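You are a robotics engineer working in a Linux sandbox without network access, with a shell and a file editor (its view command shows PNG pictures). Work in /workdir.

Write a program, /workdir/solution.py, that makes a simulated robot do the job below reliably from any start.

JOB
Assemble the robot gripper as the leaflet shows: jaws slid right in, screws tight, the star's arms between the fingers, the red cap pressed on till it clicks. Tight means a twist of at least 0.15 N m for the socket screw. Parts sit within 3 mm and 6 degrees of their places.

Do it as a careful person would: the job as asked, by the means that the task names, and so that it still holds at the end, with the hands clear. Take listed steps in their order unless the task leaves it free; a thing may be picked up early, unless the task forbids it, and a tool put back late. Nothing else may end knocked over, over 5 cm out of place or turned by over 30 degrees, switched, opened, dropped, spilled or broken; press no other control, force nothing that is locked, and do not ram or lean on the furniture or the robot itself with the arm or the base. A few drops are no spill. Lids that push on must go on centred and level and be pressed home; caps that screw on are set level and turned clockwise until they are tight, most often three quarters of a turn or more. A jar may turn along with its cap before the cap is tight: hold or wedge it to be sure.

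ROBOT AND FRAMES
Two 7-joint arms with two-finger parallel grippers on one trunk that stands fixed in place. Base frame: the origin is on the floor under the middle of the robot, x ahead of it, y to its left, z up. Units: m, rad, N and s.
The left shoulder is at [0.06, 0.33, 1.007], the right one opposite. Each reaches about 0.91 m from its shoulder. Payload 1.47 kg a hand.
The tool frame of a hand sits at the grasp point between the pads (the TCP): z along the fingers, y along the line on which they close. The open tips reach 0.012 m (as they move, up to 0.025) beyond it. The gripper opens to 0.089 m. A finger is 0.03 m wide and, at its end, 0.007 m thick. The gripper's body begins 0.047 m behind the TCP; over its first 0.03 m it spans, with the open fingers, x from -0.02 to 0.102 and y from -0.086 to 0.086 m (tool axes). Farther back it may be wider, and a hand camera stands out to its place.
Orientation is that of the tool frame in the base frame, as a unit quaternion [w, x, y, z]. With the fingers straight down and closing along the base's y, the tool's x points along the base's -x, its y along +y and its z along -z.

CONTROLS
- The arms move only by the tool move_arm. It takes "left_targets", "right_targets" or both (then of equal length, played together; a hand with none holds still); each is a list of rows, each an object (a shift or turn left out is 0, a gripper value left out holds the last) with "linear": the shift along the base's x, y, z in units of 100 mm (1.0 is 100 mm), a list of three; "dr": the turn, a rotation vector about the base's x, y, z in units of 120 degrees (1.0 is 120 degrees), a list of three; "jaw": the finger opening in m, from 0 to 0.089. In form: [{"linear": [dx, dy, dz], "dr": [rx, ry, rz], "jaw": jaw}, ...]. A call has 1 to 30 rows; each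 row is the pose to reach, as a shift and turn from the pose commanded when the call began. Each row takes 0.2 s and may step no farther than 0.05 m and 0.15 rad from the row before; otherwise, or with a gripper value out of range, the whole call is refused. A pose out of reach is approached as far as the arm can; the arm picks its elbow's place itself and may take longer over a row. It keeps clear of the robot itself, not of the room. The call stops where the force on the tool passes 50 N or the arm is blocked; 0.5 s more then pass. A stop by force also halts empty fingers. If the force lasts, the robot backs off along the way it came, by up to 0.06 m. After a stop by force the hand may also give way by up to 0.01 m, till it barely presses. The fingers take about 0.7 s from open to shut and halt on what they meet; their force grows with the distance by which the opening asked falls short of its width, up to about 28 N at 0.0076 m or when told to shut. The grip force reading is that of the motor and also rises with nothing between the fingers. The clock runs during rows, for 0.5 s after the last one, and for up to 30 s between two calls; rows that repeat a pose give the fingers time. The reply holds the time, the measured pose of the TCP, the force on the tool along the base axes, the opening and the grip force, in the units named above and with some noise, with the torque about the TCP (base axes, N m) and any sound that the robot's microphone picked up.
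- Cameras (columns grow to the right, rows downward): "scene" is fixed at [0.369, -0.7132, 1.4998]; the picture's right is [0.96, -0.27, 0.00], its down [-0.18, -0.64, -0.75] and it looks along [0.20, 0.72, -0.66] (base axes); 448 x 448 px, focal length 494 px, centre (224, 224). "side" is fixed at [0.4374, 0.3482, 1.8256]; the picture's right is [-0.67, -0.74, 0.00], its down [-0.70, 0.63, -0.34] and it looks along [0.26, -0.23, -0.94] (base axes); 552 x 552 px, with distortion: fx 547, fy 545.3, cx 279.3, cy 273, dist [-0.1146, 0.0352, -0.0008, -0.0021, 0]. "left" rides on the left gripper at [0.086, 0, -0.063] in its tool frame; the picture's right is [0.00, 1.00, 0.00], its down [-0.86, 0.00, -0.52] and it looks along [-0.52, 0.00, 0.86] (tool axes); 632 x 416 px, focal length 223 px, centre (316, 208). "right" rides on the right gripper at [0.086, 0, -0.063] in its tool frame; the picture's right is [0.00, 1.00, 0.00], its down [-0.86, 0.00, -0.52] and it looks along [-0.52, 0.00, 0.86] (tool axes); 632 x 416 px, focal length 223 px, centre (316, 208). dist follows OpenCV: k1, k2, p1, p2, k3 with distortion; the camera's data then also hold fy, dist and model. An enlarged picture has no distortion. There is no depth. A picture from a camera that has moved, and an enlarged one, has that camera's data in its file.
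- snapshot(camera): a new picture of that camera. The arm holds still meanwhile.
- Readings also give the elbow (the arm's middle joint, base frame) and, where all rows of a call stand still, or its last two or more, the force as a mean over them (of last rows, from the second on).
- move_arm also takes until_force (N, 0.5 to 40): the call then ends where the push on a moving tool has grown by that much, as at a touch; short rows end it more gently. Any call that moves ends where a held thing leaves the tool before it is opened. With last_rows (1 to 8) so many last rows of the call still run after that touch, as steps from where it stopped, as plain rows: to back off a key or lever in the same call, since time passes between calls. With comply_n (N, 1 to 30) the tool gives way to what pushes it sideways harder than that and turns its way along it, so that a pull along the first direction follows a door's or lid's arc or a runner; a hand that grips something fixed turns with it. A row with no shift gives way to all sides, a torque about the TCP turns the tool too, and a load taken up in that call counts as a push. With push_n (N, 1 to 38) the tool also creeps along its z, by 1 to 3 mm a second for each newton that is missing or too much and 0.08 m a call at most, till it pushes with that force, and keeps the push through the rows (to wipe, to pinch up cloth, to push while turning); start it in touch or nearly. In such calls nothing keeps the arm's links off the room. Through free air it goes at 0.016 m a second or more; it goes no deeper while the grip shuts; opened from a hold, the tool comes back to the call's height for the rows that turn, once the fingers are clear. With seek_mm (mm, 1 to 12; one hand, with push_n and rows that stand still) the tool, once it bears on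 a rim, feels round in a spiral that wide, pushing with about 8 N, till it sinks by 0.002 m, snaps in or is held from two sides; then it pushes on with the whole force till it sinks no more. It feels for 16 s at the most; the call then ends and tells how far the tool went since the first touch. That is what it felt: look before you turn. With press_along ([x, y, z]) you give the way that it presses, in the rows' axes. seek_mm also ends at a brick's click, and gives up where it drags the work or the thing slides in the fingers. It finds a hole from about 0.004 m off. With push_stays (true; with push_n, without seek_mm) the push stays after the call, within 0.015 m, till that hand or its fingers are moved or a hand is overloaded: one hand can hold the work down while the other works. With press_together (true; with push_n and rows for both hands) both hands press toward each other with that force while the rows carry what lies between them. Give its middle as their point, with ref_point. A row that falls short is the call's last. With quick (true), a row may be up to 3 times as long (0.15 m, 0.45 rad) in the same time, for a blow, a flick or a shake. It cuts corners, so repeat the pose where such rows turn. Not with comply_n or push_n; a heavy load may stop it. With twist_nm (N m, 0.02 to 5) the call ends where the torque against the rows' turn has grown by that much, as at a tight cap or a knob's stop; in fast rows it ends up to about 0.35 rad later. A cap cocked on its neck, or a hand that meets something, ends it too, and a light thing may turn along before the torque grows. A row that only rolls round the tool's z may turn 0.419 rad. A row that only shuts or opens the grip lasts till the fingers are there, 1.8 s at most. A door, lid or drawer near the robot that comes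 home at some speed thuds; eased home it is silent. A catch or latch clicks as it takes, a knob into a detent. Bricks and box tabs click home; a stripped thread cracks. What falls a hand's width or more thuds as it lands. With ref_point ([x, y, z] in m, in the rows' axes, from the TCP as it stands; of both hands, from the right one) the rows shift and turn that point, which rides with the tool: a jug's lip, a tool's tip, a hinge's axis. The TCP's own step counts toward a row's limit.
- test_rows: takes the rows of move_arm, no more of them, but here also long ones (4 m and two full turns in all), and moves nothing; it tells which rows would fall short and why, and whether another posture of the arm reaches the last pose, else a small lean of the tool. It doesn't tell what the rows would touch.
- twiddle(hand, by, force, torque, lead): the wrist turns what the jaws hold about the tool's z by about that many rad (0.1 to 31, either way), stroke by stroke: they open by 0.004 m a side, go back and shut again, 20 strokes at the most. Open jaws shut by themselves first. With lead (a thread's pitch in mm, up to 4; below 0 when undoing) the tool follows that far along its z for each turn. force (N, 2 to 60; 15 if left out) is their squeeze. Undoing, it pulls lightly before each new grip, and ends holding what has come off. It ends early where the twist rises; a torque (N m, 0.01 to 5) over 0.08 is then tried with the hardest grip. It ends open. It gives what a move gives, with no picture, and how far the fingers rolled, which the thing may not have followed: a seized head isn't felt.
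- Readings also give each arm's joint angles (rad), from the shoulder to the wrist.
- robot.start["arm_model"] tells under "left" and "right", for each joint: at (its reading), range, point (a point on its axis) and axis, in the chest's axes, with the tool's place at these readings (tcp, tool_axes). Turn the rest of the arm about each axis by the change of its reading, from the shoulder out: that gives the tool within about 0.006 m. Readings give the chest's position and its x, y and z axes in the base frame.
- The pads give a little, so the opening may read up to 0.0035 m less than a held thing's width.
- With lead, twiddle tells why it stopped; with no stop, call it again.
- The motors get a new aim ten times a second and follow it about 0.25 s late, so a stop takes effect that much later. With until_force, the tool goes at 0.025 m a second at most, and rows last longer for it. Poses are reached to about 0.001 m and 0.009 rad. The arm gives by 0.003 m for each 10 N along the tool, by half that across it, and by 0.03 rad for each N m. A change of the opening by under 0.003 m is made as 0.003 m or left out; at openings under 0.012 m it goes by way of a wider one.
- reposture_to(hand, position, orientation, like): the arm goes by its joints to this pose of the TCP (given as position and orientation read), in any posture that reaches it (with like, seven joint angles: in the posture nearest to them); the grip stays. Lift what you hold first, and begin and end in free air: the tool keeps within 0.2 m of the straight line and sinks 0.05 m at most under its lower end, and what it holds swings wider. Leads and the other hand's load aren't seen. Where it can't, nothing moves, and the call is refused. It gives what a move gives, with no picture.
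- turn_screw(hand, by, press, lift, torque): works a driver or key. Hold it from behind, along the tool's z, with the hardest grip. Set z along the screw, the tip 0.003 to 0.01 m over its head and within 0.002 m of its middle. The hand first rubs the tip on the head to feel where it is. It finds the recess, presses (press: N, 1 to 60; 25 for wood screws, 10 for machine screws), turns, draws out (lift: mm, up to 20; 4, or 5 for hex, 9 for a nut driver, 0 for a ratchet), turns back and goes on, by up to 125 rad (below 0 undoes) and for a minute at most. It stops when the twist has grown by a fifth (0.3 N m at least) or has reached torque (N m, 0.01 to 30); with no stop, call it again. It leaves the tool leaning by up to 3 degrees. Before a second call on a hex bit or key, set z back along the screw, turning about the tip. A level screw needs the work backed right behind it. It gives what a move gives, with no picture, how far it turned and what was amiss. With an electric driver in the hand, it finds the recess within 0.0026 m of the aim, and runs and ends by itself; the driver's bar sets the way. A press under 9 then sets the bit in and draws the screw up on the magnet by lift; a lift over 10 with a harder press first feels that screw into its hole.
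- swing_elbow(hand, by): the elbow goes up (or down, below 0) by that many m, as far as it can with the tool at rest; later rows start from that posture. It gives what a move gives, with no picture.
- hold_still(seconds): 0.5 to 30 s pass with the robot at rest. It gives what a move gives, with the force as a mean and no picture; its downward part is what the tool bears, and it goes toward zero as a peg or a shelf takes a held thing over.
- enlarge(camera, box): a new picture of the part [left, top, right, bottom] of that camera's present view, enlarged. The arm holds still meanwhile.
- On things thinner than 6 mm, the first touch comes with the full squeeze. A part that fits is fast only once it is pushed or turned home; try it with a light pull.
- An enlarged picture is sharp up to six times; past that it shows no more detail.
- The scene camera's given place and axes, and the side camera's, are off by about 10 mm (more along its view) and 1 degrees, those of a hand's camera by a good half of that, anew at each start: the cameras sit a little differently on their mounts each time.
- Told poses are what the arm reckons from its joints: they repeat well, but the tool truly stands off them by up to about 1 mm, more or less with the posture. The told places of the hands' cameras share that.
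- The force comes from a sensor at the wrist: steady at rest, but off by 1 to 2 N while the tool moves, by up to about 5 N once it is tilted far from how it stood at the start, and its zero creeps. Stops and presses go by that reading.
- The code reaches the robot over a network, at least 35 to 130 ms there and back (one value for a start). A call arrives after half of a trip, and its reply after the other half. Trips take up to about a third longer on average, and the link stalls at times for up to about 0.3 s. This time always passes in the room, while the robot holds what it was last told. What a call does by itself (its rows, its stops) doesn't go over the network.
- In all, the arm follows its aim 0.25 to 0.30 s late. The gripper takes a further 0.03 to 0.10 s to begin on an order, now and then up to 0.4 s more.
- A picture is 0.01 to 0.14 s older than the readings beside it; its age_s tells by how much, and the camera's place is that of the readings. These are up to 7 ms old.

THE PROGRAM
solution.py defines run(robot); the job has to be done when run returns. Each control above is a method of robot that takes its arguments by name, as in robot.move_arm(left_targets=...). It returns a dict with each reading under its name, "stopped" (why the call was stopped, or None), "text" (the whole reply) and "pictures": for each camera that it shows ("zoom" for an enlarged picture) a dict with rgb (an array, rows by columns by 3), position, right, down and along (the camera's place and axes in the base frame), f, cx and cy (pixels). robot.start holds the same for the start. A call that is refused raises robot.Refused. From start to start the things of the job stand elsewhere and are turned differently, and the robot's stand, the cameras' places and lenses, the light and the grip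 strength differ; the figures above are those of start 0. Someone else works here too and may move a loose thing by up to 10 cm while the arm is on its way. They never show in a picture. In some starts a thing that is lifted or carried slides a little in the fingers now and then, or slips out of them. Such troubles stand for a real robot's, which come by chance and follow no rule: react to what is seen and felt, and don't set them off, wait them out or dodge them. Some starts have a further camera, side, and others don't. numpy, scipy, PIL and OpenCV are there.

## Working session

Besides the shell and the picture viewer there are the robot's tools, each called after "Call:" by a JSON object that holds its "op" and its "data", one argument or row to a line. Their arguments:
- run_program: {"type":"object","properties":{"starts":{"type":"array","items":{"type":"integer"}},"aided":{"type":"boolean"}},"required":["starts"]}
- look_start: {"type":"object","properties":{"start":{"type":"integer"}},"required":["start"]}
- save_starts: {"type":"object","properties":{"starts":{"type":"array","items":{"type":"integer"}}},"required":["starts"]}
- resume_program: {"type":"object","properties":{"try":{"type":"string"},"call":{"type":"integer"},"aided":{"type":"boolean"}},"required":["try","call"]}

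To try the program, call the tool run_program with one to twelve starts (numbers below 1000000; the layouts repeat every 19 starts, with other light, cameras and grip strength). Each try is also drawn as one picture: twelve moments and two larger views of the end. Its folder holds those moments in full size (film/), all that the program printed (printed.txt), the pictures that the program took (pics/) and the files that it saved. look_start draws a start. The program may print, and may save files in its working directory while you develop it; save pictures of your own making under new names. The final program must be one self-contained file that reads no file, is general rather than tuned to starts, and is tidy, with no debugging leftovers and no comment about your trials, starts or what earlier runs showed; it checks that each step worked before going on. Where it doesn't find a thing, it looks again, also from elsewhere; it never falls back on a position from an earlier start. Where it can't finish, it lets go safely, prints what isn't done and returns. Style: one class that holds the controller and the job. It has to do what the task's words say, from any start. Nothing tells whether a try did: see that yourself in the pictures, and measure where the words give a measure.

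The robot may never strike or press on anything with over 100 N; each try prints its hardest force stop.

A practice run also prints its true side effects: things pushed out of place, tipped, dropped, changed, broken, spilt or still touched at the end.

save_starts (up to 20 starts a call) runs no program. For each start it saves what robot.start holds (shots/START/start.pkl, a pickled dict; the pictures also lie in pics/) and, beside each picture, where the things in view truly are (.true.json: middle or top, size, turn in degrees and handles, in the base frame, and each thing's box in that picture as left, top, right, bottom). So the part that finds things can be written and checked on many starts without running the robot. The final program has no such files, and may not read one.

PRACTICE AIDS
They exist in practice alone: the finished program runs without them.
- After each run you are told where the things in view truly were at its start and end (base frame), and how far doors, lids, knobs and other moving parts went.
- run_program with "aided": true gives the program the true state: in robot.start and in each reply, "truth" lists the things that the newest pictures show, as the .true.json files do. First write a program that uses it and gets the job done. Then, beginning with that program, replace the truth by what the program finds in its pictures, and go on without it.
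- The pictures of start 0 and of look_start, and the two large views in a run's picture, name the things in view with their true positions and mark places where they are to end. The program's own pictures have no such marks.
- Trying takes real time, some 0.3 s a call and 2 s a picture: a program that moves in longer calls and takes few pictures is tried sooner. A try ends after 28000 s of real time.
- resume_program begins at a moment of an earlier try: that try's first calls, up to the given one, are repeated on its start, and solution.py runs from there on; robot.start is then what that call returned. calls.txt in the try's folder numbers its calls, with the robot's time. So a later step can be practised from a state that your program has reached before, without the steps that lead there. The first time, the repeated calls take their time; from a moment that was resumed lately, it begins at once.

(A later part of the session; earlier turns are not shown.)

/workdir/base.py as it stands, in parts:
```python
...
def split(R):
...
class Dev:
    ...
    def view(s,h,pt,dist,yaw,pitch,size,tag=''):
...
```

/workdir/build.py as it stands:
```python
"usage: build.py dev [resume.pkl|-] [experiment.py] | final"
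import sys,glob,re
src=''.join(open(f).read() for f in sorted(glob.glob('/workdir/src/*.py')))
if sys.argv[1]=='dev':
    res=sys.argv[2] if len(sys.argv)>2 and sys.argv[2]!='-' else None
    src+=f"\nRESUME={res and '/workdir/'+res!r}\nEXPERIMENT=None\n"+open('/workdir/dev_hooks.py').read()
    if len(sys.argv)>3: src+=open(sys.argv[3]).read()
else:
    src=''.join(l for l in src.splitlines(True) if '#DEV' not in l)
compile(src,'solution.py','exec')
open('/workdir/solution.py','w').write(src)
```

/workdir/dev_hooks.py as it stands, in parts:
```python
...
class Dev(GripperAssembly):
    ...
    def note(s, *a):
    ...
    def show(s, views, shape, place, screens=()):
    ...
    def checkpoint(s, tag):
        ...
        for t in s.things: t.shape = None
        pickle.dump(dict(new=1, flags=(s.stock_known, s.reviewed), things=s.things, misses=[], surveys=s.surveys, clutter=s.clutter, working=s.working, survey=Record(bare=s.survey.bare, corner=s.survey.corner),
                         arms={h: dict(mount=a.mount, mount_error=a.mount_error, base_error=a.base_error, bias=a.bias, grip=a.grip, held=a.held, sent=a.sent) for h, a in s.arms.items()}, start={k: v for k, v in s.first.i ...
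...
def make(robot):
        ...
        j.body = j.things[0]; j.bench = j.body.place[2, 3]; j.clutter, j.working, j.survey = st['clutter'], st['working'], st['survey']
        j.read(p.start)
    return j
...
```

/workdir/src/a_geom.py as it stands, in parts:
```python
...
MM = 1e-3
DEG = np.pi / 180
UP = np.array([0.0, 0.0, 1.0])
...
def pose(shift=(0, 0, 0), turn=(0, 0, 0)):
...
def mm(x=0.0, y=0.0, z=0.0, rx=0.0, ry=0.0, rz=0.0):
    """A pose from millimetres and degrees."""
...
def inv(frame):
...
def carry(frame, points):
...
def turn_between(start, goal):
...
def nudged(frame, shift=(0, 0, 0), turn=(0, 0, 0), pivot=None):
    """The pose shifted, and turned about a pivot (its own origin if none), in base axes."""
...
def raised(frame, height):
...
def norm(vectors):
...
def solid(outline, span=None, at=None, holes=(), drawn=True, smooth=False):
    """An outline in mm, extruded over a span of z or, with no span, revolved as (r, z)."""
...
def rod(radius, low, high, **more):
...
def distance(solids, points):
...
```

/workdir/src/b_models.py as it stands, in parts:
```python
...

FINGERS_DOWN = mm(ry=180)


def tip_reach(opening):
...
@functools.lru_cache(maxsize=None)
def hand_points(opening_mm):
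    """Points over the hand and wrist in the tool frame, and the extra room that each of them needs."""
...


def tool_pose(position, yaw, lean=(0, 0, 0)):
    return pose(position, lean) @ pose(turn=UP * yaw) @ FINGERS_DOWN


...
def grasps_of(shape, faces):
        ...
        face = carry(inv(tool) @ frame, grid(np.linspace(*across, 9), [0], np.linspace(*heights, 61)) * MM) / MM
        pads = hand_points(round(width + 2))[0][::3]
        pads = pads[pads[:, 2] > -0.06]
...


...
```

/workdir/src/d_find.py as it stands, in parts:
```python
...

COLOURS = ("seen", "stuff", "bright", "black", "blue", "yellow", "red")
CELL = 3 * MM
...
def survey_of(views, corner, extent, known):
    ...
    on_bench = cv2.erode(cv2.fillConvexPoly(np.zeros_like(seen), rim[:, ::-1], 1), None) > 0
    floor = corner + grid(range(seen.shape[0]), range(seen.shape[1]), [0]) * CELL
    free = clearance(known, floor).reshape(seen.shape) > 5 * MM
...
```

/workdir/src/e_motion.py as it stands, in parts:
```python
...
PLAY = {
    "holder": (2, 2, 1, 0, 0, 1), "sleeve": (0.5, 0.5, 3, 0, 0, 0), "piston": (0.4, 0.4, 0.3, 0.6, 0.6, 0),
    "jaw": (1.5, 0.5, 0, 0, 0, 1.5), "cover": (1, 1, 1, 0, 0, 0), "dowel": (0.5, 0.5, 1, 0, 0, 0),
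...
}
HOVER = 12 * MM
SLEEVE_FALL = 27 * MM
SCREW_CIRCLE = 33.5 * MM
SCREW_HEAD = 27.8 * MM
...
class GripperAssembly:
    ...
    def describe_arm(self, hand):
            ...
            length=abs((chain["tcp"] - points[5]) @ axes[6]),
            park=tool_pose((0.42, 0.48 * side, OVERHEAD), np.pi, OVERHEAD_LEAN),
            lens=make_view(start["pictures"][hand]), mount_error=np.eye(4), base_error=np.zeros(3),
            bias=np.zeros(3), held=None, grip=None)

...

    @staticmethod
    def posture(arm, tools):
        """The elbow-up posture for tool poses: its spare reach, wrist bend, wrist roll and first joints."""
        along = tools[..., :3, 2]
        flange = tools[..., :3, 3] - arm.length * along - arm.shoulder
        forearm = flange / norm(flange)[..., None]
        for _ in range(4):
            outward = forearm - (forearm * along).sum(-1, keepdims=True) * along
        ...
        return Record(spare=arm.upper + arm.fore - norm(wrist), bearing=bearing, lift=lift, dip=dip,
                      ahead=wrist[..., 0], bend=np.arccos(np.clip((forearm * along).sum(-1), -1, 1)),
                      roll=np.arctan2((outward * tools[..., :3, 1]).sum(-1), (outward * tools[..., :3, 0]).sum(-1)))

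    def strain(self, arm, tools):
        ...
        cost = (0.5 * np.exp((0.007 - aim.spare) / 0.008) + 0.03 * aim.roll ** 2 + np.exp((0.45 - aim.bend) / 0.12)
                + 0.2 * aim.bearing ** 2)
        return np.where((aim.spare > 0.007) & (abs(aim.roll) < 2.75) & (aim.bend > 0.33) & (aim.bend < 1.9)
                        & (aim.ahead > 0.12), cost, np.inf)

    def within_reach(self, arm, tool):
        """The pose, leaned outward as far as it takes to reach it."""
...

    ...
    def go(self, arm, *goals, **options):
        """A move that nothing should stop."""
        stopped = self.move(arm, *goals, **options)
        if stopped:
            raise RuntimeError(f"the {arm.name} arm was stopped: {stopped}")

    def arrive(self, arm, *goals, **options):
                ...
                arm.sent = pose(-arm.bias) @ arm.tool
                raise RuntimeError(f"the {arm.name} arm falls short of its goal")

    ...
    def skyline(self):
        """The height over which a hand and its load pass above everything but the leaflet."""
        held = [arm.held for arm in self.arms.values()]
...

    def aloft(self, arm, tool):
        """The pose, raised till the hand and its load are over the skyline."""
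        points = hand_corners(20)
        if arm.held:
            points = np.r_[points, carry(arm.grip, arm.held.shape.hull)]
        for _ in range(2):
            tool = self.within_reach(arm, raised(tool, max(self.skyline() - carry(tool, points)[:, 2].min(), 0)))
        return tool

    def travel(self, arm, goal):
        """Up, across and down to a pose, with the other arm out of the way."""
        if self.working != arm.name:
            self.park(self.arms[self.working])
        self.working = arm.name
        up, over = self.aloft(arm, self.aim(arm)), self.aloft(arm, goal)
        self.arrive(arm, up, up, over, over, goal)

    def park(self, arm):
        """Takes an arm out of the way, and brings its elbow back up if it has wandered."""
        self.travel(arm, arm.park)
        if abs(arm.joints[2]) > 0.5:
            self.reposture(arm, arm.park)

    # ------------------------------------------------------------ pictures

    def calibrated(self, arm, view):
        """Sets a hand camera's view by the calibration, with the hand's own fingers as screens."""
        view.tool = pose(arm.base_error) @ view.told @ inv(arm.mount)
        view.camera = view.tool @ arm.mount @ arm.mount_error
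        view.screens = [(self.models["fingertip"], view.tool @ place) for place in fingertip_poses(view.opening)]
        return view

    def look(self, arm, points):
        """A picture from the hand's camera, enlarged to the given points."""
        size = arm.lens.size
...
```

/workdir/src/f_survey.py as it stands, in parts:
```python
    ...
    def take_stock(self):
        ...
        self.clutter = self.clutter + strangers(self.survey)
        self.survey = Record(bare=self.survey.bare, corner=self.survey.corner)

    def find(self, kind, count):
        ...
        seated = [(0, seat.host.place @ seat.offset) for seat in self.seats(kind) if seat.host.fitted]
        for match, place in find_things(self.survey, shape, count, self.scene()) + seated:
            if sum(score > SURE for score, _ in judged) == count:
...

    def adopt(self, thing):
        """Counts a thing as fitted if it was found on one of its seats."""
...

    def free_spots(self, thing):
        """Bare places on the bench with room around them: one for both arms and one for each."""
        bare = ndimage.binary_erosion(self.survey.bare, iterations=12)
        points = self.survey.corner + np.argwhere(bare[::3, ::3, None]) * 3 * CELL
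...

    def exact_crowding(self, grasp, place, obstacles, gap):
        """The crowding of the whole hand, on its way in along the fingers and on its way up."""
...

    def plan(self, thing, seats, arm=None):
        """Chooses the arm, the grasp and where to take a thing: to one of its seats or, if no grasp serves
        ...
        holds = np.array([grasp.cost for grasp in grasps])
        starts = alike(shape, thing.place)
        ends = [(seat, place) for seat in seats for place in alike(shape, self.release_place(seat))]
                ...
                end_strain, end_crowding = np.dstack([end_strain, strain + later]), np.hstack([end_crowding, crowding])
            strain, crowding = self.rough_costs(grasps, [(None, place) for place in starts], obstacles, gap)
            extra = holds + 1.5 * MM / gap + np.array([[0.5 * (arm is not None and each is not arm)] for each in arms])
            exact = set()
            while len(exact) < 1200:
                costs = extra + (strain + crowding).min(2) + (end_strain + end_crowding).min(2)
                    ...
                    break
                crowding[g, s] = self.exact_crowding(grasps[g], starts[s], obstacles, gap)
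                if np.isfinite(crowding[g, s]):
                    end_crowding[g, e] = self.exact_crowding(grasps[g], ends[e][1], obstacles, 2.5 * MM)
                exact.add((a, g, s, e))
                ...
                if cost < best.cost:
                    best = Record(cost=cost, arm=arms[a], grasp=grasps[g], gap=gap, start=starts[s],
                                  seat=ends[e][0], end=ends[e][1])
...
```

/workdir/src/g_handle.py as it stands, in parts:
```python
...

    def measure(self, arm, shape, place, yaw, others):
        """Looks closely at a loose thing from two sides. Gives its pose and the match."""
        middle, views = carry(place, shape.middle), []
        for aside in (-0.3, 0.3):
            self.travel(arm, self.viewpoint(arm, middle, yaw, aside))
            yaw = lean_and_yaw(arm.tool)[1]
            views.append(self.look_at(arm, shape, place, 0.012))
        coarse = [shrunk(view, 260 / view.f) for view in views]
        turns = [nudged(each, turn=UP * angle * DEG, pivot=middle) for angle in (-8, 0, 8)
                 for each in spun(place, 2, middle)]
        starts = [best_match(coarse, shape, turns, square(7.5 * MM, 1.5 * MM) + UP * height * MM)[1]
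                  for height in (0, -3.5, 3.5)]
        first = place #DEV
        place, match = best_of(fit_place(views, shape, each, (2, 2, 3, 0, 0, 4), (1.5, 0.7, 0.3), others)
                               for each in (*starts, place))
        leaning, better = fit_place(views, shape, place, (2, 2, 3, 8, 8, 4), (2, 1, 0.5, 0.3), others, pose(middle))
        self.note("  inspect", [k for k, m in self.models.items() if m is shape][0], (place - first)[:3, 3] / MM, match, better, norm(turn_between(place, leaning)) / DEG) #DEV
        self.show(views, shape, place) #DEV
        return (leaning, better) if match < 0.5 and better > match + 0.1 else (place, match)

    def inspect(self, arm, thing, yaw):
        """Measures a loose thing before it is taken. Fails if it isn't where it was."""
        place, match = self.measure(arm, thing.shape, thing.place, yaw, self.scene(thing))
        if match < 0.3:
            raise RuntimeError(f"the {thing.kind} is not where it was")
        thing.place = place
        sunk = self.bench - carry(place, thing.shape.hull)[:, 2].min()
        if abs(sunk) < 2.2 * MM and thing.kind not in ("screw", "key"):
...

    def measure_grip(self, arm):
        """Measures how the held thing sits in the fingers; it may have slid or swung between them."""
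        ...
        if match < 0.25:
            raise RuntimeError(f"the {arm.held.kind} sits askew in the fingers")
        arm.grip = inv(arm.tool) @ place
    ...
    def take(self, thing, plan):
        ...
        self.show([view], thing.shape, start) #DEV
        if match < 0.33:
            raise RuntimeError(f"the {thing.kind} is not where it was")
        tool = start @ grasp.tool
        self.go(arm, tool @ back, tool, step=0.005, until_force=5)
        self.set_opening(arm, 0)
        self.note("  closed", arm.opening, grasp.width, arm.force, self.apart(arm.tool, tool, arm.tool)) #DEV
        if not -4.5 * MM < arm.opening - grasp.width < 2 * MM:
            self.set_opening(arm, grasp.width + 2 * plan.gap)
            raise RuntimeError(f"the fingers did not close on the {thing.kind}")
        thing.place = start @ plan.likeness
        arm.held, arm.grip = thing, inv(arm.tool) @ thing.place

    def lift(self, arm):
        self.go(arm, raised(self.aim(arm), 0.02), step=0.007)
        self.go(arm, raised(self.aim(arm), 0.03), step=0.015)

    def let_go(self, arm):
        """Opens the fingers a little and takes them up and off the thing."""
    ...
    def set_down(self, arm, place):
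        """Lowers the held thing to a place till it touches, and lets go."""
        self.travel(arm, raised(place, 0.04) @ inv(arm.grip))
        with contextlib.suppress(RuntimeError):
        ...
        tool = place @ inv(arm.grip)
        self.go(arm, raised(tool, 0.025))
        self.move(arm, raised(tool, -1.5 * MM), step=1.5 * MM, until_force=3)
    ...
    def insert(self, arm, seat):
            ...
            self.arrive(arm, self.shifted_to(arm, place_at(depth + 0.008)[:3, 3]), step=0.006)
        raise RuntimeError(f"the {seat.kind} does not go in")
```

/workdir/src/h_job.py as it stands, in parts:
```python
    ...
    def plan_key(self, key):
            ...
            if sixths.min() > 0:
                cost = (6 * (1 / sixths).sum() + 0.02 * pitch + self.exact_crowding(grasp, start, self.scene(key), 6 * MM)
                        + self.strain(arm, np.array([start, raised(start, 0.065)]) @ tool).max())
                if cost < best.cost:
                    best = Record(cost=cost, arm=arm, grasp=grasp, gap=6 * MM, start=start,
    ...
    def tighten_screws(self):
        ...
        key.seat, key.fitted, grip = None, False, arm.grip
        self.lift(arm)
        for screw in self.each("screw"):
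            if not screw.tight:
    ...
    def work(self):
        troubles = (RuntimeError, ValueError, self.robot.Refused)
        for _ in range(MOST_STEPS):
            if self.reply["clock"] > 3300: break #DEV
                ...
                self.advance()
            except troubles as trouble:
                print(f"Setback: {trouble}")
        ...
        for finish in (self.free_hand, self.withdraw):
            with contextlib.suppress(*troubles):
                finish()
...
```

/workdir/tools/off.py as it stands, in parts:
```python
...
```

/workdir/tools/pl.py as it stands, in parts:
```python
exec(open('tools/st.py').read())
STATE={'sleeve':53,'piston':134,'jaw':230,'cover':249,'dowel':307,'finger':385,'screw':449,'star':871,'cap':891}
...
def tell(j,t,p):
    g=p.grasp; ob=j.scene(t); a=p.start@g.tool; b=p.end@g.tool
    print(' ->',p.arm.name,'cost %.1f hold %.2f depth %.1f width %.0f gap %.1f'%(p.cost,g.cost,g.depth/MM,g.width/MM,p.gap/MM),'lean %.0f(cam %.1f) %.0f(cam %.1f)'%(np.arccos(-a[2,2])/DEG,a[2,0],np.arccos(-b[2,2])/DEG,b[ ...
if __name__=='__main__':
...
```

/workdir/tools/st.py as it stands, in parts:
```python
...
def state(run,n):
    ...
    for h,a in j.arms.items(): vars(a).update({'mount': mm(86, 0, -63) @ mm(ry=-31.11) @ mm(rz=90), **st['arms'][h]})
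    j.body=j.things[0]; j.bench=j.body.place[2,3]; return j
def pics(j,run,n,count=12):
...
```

```bash
cd /workdir && cat tools/ed.py && cp -r src /tmp/src_023 && cat > /tmp/e.py <<'E'
exec(open('tools/ed.py').read())
# hand model
sub(B,'def hand_points(opening_mm):','def tool_pose(','''def hand_model(opening_mm):
    """The hand and wrist in the tool frame: solids, points all over them and the extra room that each point needs."""
    half, tip, heel = opening_mm / 2, tip_reach(opening_mm * MM) / MM, 62 + 0.27 * opening_mm
    pads = [solid(outline, span, at=place @ SIDE_ON) for place in fingertip_poses(opening_mm * MM)
            for outline, span in ((tongue(15.7, -40, 0, 3.7), (-7, 0)), (tongue(7.9, -40, -7.1, 7.2), (-13.8, -6)))]
    links = [(half + 1, tip - 40), (half + 17, tip - 40), (half + 40, tip - 52), (heel, tip - 60), (heel, -75),
             (5, -75), (5, -47)]
    bulk = [*[solid(links, (-15, 15), at=mm(rz=a) @ SIDE_ON) for a in (-90, 90)],
            solid([(-22, -47), (22, -47), (40, -75), (70, -75), (70, -52), (112, -52), (112, -130), (-57, -130),
                   (-57, -78), (-40, -75)], (-52, 52), at=SIDE_ON),
            rod(48, -330, -110)]
    fine, rough = skin_of(pads, 3 * MM), skin_of(bulk, 8 * MM)
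    return Record(solids=pads + bulk, points=np.r_[fine, rough], margins=np.repeat((0, 3 * MM), (len(fine), len(rough))))


''')
rep(B,'hand_points(round(width + 2))[0][::3]','hand_model(round(width + 2)).points[::3]')
rep(B,'FINGERS_DOWN = mm(ry=180)\n','FINGERS_DOWN = mm(ry=180)\nLENS = np.array([86, 0, -63]) * MM\n')
# blemish
s=open(C).read()+'''

def blemish(view, shape, place, screens):
    """The share of a model's plain faces over which sharp edges run in the picture."""
    seen_as = inv(view.camera) @ place
    skin = shape.skin[~hidden_by(shape, shape.skin, inv(seen_as)[:3, 3], -0.25 * MM)]
    skin = skin[~screened(carry(place, skin), view.camera[:3, 3], screens + view.screens, 0)]
    spots, edges = (pixels(view, carry(seen_as, points)) for points in (skin, visible_edges(view, shape, place)[0]))
    scale = MM * view.f / carry(seen_as, shape.middle)[2]
    plain = in_picture(view, spots) & (norm(spots[:, None] - edges).min(1, initial=np.inf) > 1.8 * scale)
    detail = abs(ndimage.gaussian_laplace(np.sqrt(view.rgb.mean(2) + 8), 1.2))
    columns, rows = spots[plain].astype(int).T
    return (ndimage.maximum_filter(detail, int(1.2 * scale) + 1)[rows, columns] > 0.25).sum() / (plain.sum() + 3)
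'''
open(C,'w').write(s)
rep(D,'COLOURS = ("seen"','''def lowest(shape, place):
    return carry(place, shape.hull)[:, 2].min()


def fit_loose(views, shape, guess, others):
    """The pose and match of a loose thing in close views: upright near a guess, or else resting or leaning any way."""
    coarse, fine = ([shrunk(view, focal_length / view.f) for view in views] for focal_length in (260, 700))

    def refined(place, tilt=0):
        middle, tilts = carry(place, shape.middle), sorted({-tilt, 0, tilt})
        turns = [nudged(place, turn=turn * DEG, pivot=middle) for turn in grid(tilts, tilts, (-8, 0, 8))]
        starts = [best_match(coarse, shape, turns, square(7.5 * MM, 1.5 * MM) + UP * height * MM)[1]
                  for height in (0, -3.5, 3.5)]
        spread = (2, 2, 3, tilt / 2, tilt / 2, 4)
        first = best_of(fit_place(views, shape, start, spread, (1.5, 0.7, 0.3), others, pose(middle))
                        for start in (*starts, place))
        start = best_match(fine, shape, first[:1], square(1.5 * MM, 0.3 * MM))[1]
        return best_of([first, fit_place(views, shape, start, spread, (0.4, 0.3), others, pose(middle))])

    fits = [refined(guess)]
    if guess[2, 2] > 0.99 and fits[0][1] > (0.6 if shape.folds == 1 else 0.42):
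        return fits[0]
    foot = pose((*carry(guess, shape.middle)[:2], lowest(shape, guess)))
    rough = [shrunk(view, 160 / view.f) for view in views]
    rests = [best_match(rough, shape, [foot @ place], square(14 * MM, 2 * MM))
             for rest in shape.rests for place in spun(rest.place, rest.yaws, np.zeros(3), rest.period)]
    for _, place in sorted(rests, key=lambda each: -each[0]):
        if len(fits) < 7 and all(norm(turn_between(place, other)) > 0.4 for other, _ in fits):
            fits.append(refined(place))
    fits.sort(key=lambda each: -each[1])
    leaning = [refined(place, 14) for place, _ in fits[:3] if fits[0][1] < 0.56]
    return best_of(fits[:1] + [each for each in leaning if each[1] > fits[0][1] + 0.1])


COLOURS = ("seen"''')
rep(D,'''    floor = corner + grid(''','''    survey.inland = np.minimum(ndimage.distance_transform_edt(on_bench), 3 * ndimage.distance_transform_edt(survey.bare))
    floor = corner + grid(''')
# motion
rep(E,'''    "holder": (2, 2, 1, 0, 0, 1), "sleeve"''','''    "holder": (2, 2, 1, 0, 0, 1), "rack": (2, 2, 1, 0, 0, 1),
    "sleeve"''')
rep(E,'HOVER = 12 * MM\n','HOVER = 12 * MM\nBERTH = 22 * MM\n')
rep(E,'tool_pose((0.42, 0.48 * side, OVERHEAD)','tool_pose((0.38, 0.55 * side, OVERHEAD)')
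rep(E,'held=None, grip=None)','held=None, grip=None, shunned=[])')
rep(E,'ahead=wrist[..., 0], bend','wrist=wrist + arm.shoulder, bend')
rep(E,'''                + 0.2 * aim.bearing ** 2)
''','''                + 0.2 * aim.bearing ** 2)
        for tool in arm.shunned:
            cost = cost + 3 * np.exp(-(((tools - tool) / (0.7, 0.7, 0.7, 0.07)) ** 2).sum((-2, -1)))
        apart = norm((aim.wrist - arm.shoulder * (1, -1, 1))[..., :2]) > 0.36
''')
rep(E,'& (aim.ahead > 0.12), cost','& (aim.wrist[..., 0] > arm.shoulder[0] + 0.12) & apart, cost')
rep(E,'''    def within_reach(''','''    @staticmethod
    def failure(arm, tool, words):
        """The error to raise where something went wrong at a pose; later plans avoid that pose if they can."""
        arm.shunned.append(tool)
        return RuntimeError(words)

    def within_reach(''')
rep(E,'''raise RuntimeError(f"the {arm.name} arm was stopped: {stopped}")''','''raise self.failure(arm, arm.tool, f"the {arm.name} hand met something")''')
rep(E,'''        stopped = self.move(arm, *goals, **options)
        if stopped:
''','''        if self.move(arm, *goals, **options):
''')
rep(E,'''raise RuntimeError(f"the {arm.name} arm falls''','''raise self.failure(arm, goals[-1], f"the {arm.name} arm falls''')
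sub(E,'    def aloft(','    def park(','''    def aloft(self, arm, tool):
        """The pose, raised till the hand is over the skyline."""
        for _ in range(2):
            rise = self.skyline() - carry(tool, hand_corners(20))[:, 2].min()
            tool = self.within_reach(arm, raised(tool, max(rise, 0)))
        return tool

    def low_way(self, arm, goal):
        """Poses from over the hand to over a goal, no higher than it takes to give the things on the way a berth."""
        obstacles = self.scene(arm.held)
        points = np.r_[hand_model(round(arm.opening / MM)).points[::9], carry(arm.grip, arm.held.shape.skin[::5])]
        tools = [self.within_reach(arm, tool) for tool in (self.aim(arm), *self.path(arm, [goal], 0.015, 0.12))]
        heights = []
        for tool in tools:
            cloud = carry(tool, points)
            rises = self.bench + BERTH + np.arange(0, 0.2, 0.01) - cloud[:, 2].min()
            room = clearance(obstacles, (cloud + rises[:-1, None, None] * UP).reshape(-1, 3), BERTH)
            blocked = np.flatnonzero(room.reshape(-1, len(cloud)).min(1) < BERTH)
            heights.append(tool[2, 3] + rises[max(blocked, default=-1) + 1])
        heights = ndimage.grey_dilation(heights, structure=-0.015 * np.array([3, 2, 1, 0, 0, 0, 1, 2, 3]), mode="nearest")
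        heights = np.minimum(np.maximum.accumulate([tools[0][2, 3], *heights])[1:],
                             np.maximum.accumulate([goal[2, 3], *heights[::-1]])[:0:-1])
        return [self.within_reach(arm, raised(tool, height - tool[2, 3])) for tool, height in zip(tools, heights)]

    def travel(self, arm, goal):
        """Up, across and down to a pose, with the other arm out of the way. A load is carried low and gently."""
        if self.working != arm.name:
            self.park(self.arms[self.working])
        self.working = arm.name
        way = self.low_way(arm, goal) if arm.held else [self.aloft(arm, self.aim(arm)), self.aloft(arm, goal)]
        if arm.held: self.note("  way", np.array([tool[2, 3] for tool in way[::3]]) * 100) #DEV
        self.arrive(arm, way[0], *way, way[-1], goal, step=0.022 if arm.held else 0.045)

''')
rep(E,'''"""The height over which a hand and its load pass above''','''"""The height over which a hand passes above''')
# survey
rep(F,'Record(bare=self.survey.bare,','Record(inland=self.survey.inland,')
sub(F,'        for match, place in find_things(','    def adopt(','''        for score, place in find_things(self.survey, shape, count, self.scene()) + seated:
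            if sum(each[0] > SURE for each in judged) == count:
                break
            first = score #DEV
            arm = min(self.arms.values(),
                      key=lambda arm: norm(place[:3, 3] - arm.shoulder) - 0.1 * (arm.name == self.working))
            if norm(place[:3, 3] - arm.shoulder) > REACH:
                continue
            if score <= SURE:
                place, match, views = self.measure(arm, shape, place, np.pi, self.scene())
                marred = np.mean([blemish(view, shape, place, self.scene()) for view in views])
                buried = self.room(self.scene(), carry(place, shape.skin)).min() < -3.5 * MM
                score = match + 0.4 * (score - 0.5) - 0.6 * marred - 0.3 * buried
            judged.append((score, place))
            self.note("found", kind, first, score, place[:3, 3], place[2, 2]) #DEV
        return [place for score, place in sorted(judged, key=lambda each: -each[0])[:count] if score > 0.2]

''')
sub(F,'        bare = ndimage.binary_erosion(','        far = ','''        cells = np.argwhere(self.survey.inland[::3, ::3, None] > 20) * 3
        points = self.survey.corner + cells * CELL
        room = np.minimum(clearance(self.scene(thing), points + UP * 0.02, 0.12),
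                          self.survey.inland[cells[:, 0], cells[:, 1]] * CELL)
''')
sub(F,'    def exact_crowding(','    def plan(','''    def exact_crowding(self, grasp, stop, obstacles, gap):
        """The crowding of the whole hand on its way to a (seat, place) and up from it, and its tightest spot.
        It costs extra if the camera can't see the thing beforehand."""
        (seat, place), hand = stop, hand_model(round((grasp.width + 2 * gap) / MM))
        tool = target = place @ grasp.tool
        before = tool @ pose(-UP * (grasp.depth + 0.01))
        way = [raised(tool, height * MM) for height in (0, 6, 25, 55, 90)]
        if seat and seat.kind == "jaw":
            way += [pose(place[:3, 0] * (seat.depth + HOVER) * share) @ tool for share in (0.25, 0.5, 0.75, 1)]
            before = target = way.pop()
        points = np.array([carry(each, hand.points) for each in (*way, before, raised(before, 0.04))])
        room = self.room(obstacles, points.reshape(-1, 3)).reshape(len(points), -1) - hand.margins
        cost = self.crowding(room[0].min(), room[1:].min())
        if np.isfinite(cost) and (not seat or seat.kind == "jaw"):
            cost += 2 * screened(carry(target, UP * [[0.018]]), carry(before, LENS), obstacles, 0)[0]
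        return cost, points.reshape(-1, 3)[room.argmin()]

    def revise(self, crowding, grasps, stops, g, p, obstacles, gap):
        """Makes one entry of a table of crowding exact. A clash rules out all entries that cover the same spot."""
        crowding[g, p], spot = self.exact_crowding(grasps[g], stops[p], obstacles, gap)
        if np.isinf(crowding[g, p]):
            hand = hand_model(round((grasps[g].width + 2 * gap) / MM))
            same = np.array([[grasp.width == grasps[g].width] for grasp in grasps])
            g, p = np.nonzero(np.isfinite(crowding) & same)
            tools = np.array([grasp.tool for grasp in grasps])[g]
            spots = np.array([carry(inv(place), spot) for _, place in stops])[p]
            covered = distance(hand.solids, np.einsum("ni,nij->nj", spots - tools[:, :3, 3], tools[:, :3, :3])) < 0
            crowding[g[covered], p[covered]] = np.inf

''')
rep(F,'starts = alike(shape, thing.place)','starts = [(None, place) for place in alike(shape, thing.place)]')
rep(F,'self.rough_costs(grasps, [(None, place) for place in starts], obstacles, gap)','self.rough_costs(grasps, starts, obstacles, gap)')
rep(F,'''                crowding[g, s] = self.exact_crowding(grasps[g], starts[s], obstacles, gap)
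''','''                self.revise(crowding, grasps, starts, g, s, obstacles, gap)
''')
rep(F,'''end_crowding[g, e] = self.exact_crowding(grasps[g], ends[e][1], obstacles, 2.5 * MM)''','''self.revise(end_crowding, grasps, ends, g, e, obstacles, 2.5 * MM)''')
rep(F,'start=starts[s],','start=starts[s][1],')
rep(F,'while len(exact) < 1200','while len(exact) < 600')
rep(H,'''0.02 * pitch + self.exact_crowding(grasp, start, self.scene(key), 6 * MM)
''','''0.02 * pitch
                        + self.exact_crowding(grasp, (None, start), self.scene(key), 6 * MM)[0]
''')
# handling
sub(G,'    def measure(','    def measure_grip(','''    def measure(self, arm, shape, place, yaw, others):
        """Looks closely at a loose thing from two sides. Gives its pose, the match and the views."""
        middle, views = carry(place, shape.middle), []
        for aside in (-0.3, 0.3):
            self.travel(arm, self.viewpoint(arm, middle, yaw, aside))
            yaw = lean_and_yaw(arm.tool)[1]
            views.append(self.look_at(arm, shape, place, 0.012))
        first = place #DEV
        place, match = fit_loose(views, shape, place, others)
        self.note("  inspect", [k for k, m in self.models.items() if m is shape][0], (place - first)[:3, 3] / MM, match, norm(turn_between(place, first)) / DEG) #DEV
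        self.show(views, shape, place) #DEV
        return place, match, views

    def inspect(self, arm, thing, yaw):
        """Measures a loose thing before it is taken. Fails if it isn't where it was."""
        shape, others = thing.shape, self.scene(thing)
        place, match, views = self.measure(arm, shape, thing.place, yaw, others)
        if match < 0.3:
            raise RuntimeError(f"the {thing.kind} is not where it was")
        sunk = self.bench - lowest(shape, place)
        if sunk > -3.5 * MM and clearance(others, carry(raised(place, sunk), shape.skin)).min() > -1 * MM:
            self.shift_frame(arm, UP * np.clip(sunk / 2, -1 * MM, 1 * MM), views)
            place = fit_place(views, shape, raised(place, sunk), (1, 1, 0, 0, 0, 1), (0.7, 0.4), others)[0]
        self.note("  sunk", sunk / MM, lowest(shape, place) - self.bench) #DEV
        thing.place = place

''')
rep(G,'''            raise RuntimeError(f"the {arm.held.kind} sits askew''','''            raise self.failure(arm, arm.tool, f"the {arm.held.kind} sits askew''')
sub(G,'''        if match < 0.33:''','''        thing.place = start @ plan.likeness''','''        tool = start @ grasp.tool
        if match < 0.33:
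            raise self.failure(arm, tool, f"the {thing.kind} is not where it was")
        if self.move(arm, tool @ back, tool, step=0.004, until_force=5):
            self.note("  touched", self.apart(arm.tool, tool, arm.tool), arm.force) #DEV
            if norm((tool - arm.tool)[:3, 3]) > max(0.4 * grasp.depth, 2.5 * MM):
                self.go(arm, tool @ back)
                raise self.failure(arm, tool, f"the fingers met something beside the {thing.kind}")
            self.go(arm, raised(self.aim(arm), 0.7 * MM))
        self.set_opening(arm, 0)
        self.note("  closed", arm.opening, grasp.width, arm.force, self.apart(arm.tool, tool, arm.tool)) #DEV
        if not -4.5 * MM < arm.opening - grasp.width < 2 * MM:
            self.set_opening(arm, grasp.width + 2 * plan.gap)
            raise self.failure(arm, tool, f"the fingers did not close on the {thing.kind}")
''')
rep(G,'''        self.go(arm, raised(self.aim(arm), 0.03), step=0.015)
''','')
rep(G,'''raised(place, 0.04) @''','''raised(place, 0.03) @''')
rep(G,'''raised(tool, 0.025))''','''raised(tool, 0.02))''')
rep(G,'''raise RuntimeError(f"the {seat.kind} does not go in")''','''raise self.failure(arm, arm.tool, f"the {seat.kind} does not go in")''')
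rep(G,'''    def lift(self, arm):
        self.go(arm, raised(self.aim(arm), 0.02), step=0.007)''','''    def lift(self, arm, height=BERTH):
        self.go(arm, raised(self.aim(arm), height), step=0.007)''')
rep(H,'''        self.lift(arm)
        for screw''','''        self.lift(arm, seat.depth + 0.005)
        for screw''')
rep(H,'''        troubles = (RuntimeError, ValueError, self.robot.Refused)
''','')
rep(H,'except troubles as','except Exception as')
rep(H,'contextlib.suppress(*troubles)','contextlib.suppress(Exception)')
rep('dev_hooks.py','Record(bare=s.survey.bare,','Record(inland=s.survey.inland,')
rep('dev_hooks.py','''        j.read(p.start)''','''        if hasattr(j.survey, 'bare'): j.survey.inland = 3 * ndimage.distance_transform_edt(j.survey.bare)
        j.read(p.start)''')
rep('tools/st.py','''    j.body=j.things[0]''','''    if hasattr(j.survey, 'bare'): j.survey.inland = 3 * ndimage.distance_transform_edt(j.survey.bare)
    j.body=j.things[0]''')
E
python3 /tmp/e.py && grep -n "hand_points\|\.ahead" src/*.py; python3 build.py dev; sed -i 's/j.exact_crowding(g,p.start,ob,p.gap),j.exact_crowding(g,p.end,ob,2.5\*MM)/j.exact_crowding(g,(None,p.start),ob,p.gap)[0],j.exact_crowding(g,(p.seat,p.end),ob,2.5*MM)[0]/' tools/pl.py
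cat > t1.py <<'E'
exec(open('tools/pl.py').read().split("if __name__")[0])
for run,n,kind in (('023_start12',224,'dowel'),('023_start14',173,'jaw'),('023_start3',224,'dowel'),('023_start4',300,'screw'),('023_start6',327,'finger')):
  j=state(run,n); j.note=lambda *a: print(*a,end=';')
  for t in j.each(kind,fitted=False)[:1]:
    t0=time.time()
    try: p=j.plan(t,j.seats(t.kind)); print(); tell(j,t,p)
    except RuntimeError as e: print(e); continue
    print('%.1fs'%(time.time()-t0)); t0=time.time()
    a=p.arm; a.tool=raised(p.start@p.grasp.tool,0.022); a.sent=pose(-a.bias)@a.tool; a.opening=p.grasp.width; a.held=t; a.grip=inv(p.grasp.tool); a.joints[6]=a.side*j.posture(a,a.tool).roll
    goal=(pose(p.end[:3,0]*0.06) if kind=='jaw' and p.seat else pose(UP*0.025))@p.end@p.grasp.tool
    w=j.low_way(a,goal); print([round((lowest(t.shape,x@a.grip)-j.bench)/MM) for x in w+[goal]],'%.1fs'%(time.time()-t0)); a.held=None
E
python3 t1.py
```

```text
def sub(p,a,b,new):
    s=open(p).read(); i=s.index(a); k=s.index(b,i) if b else len(s); open(p,'w').write(s[:i]+new+s[k:])
def rep(p,a,b):
    s=open(p).read(); assert a in s,a; open(p,'w').write(s.replace(a,b))
A,B,C,D,E,F,G,H=['src/'+n+'.py' for n in 'a_geom b_models c_fit d_find e_motion f_survey g_handle h_job'.split()]
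state 222
  plan pass 0.005 1736 87 5.52224577334192;
 -> right cost 5.5 hold 1.59 depth 4.0 width 10 gap 5.0 lean 60(cam 0.9) 60(cam 0.9) strain 0.33 0.14 crowd 0.42 0.46 to jaw [-0.  0. -1.]
9.6s
[113, 113, 112, 112, 111, 111, 111, 111, 111, 111, 111, 111, 111, 111, 111, 111, 111, 111, 111, 111, 111, 111, 111, 121, 122, 123, 123, 110] 0.1s
state 173
  plan pass 0.005 6990 18 1.8278647197508637;
 -> left cost 1.8 hold 0.15 depth 5.0 width 20 gap 5.0 lean 0(cam -0.0) 0(cam -0.0) strain 0.23 0.20 crowd 0.09 0.86 to body [0. 0. 1.]
3.2s
[22, 22, 22, 22, 22, 22, 22, 22, 22, 22, 27, 47, 62, 77, 92, 92, 92, 92, 92, 92, 92, 92, 92, 107, 122, 122, 66] 0.1s
state 224
  plan pass 0.005 1736 20 8.648183717489243;  plan pass 0.0025 1736 0 8.648183717489243;  plan pass 0.004 1736 0 8.648183717489243;  plan pass 0.002 1736 0 8.648183717489243;
 -> right cost 8.6 hold 2.74 depth 4.0 width 10 gap 5.0 lean 0(cam -0.0) 90(cam 1.0) strain 1.70 0.17 crowd 0.38 0.89 to jaw [0. 0. 1.]
8.4s
[42, 42, 53, 54, 55, 56, 57, 58, 60, 75, 95, 110, 126, 141, 151, 151, 151, 151, 146, 146, 144, 142, 141, 139, 137, 136, 135, 134, 129, 128, 128, 129, 130, 131, 110] 0.1s
state 284
  plan pass 0.005 1552 1 2.9126558382505334;
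 -> right cost 2.9 hold 1.82 depth 6.5 width 13 gap 5.0 lean 0(cam 0.0) 0(cam -0.0) strain 0.10 0.22 crowd 0.27 0.20 to finger [-0.  0.  1.]
1.9s
[52, 52, 52, 52, 52, 52, 52, 52, 52, 52, 52, 52, 52, 52, 67, 82, 92, 92, 92, 92, 25] 0.1s
state 327
  plan pass 0.005 5140 1 0.9535342727133328;
 -> left cost 1.0 hold 0.14 depth 28.0 width 24 gap 5.0 lean 0(cam -0.0) 0(cam -0.0) strain 0.23 0.09 crowd 0.09 0.09 to jaw [0. 0. 1.]
2.3s
[22, 22, 22, 22, 37, 52, 62, 77, 92, 102, 117, 132, 132, 132, 147, 162, 162, 122] 0.1s
```

```bash
cd /workdir && cat > t2.py <<'E'
exec(open('tools/st.py').read())
j=job(); T=[]
for run,ns in (('023_start14',(328,99)),('023_start3',(229,270,335,190)),('023_start11',(403,)),('023_start6',(58,103)),('022_start10',range(300,330))):
  for pair in inspections(run):
    r=pair[0]; k=r['kind'][0]
    if r['n'] not in ns: continue
    V=[as_view(j,x) for x in pair]; sh=j.models[k]; others=[(j.models[q],p) for q,p,f in r['things'] if q!=k or norm(carry(p-r['place'],sh.middle))>0.02]
    m0=fit_place(V,sh,r['place'],(.1,.1,.1,0,0,0),(.3,),others)[1]; t0=time.time()
    pl,m=fit_loose(V,sh,r['place'],others); print(run,r['n'],k,'%.2f %.2f %.1fs'%(m0,m,time.time()-t0),round(lowest(sh,pl),4))
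    T.append(crop(V[0],carry(pl,sh.middle),max(0.02,sh.radius*1.2),220,[(sh,pl)]))
save(T,6)
E
python3 t2.py
```

```text
023_start14 99 jaw 0.73 0.72 0.5s 0.7405
023_start14 328 jaw 0.57 0.75 3.3s 0.7401
023_start3 190 dowel 0.58 0.59 0.2s 0.7398
023_start3 229 dowel 0.56 0.56 2.2s 0.7374
023_start3 270 dowel 0.44 0.45 2.6s 0.74
023_start3 335 dowel 0.46 0.56 1.6s 0.7397
023_start11 403 finger 0.30 0.30 4.0s 0.7401
023_start6 58 screw 0.53 0.53 2.6s 0.74
023_start6 103 piston 0.49 0.49 0.4s 0.7406
022_start10 317 screw 0.67 0.68 0.3s 0.7436
022_start10 321 screw 0.74 0.74 0.3s 0.7443
022_start10 325 screw 0.60 0.67 0.3s 0.744
022_start10 329 finger 0.63 0.64 0.3s 0.7397
```

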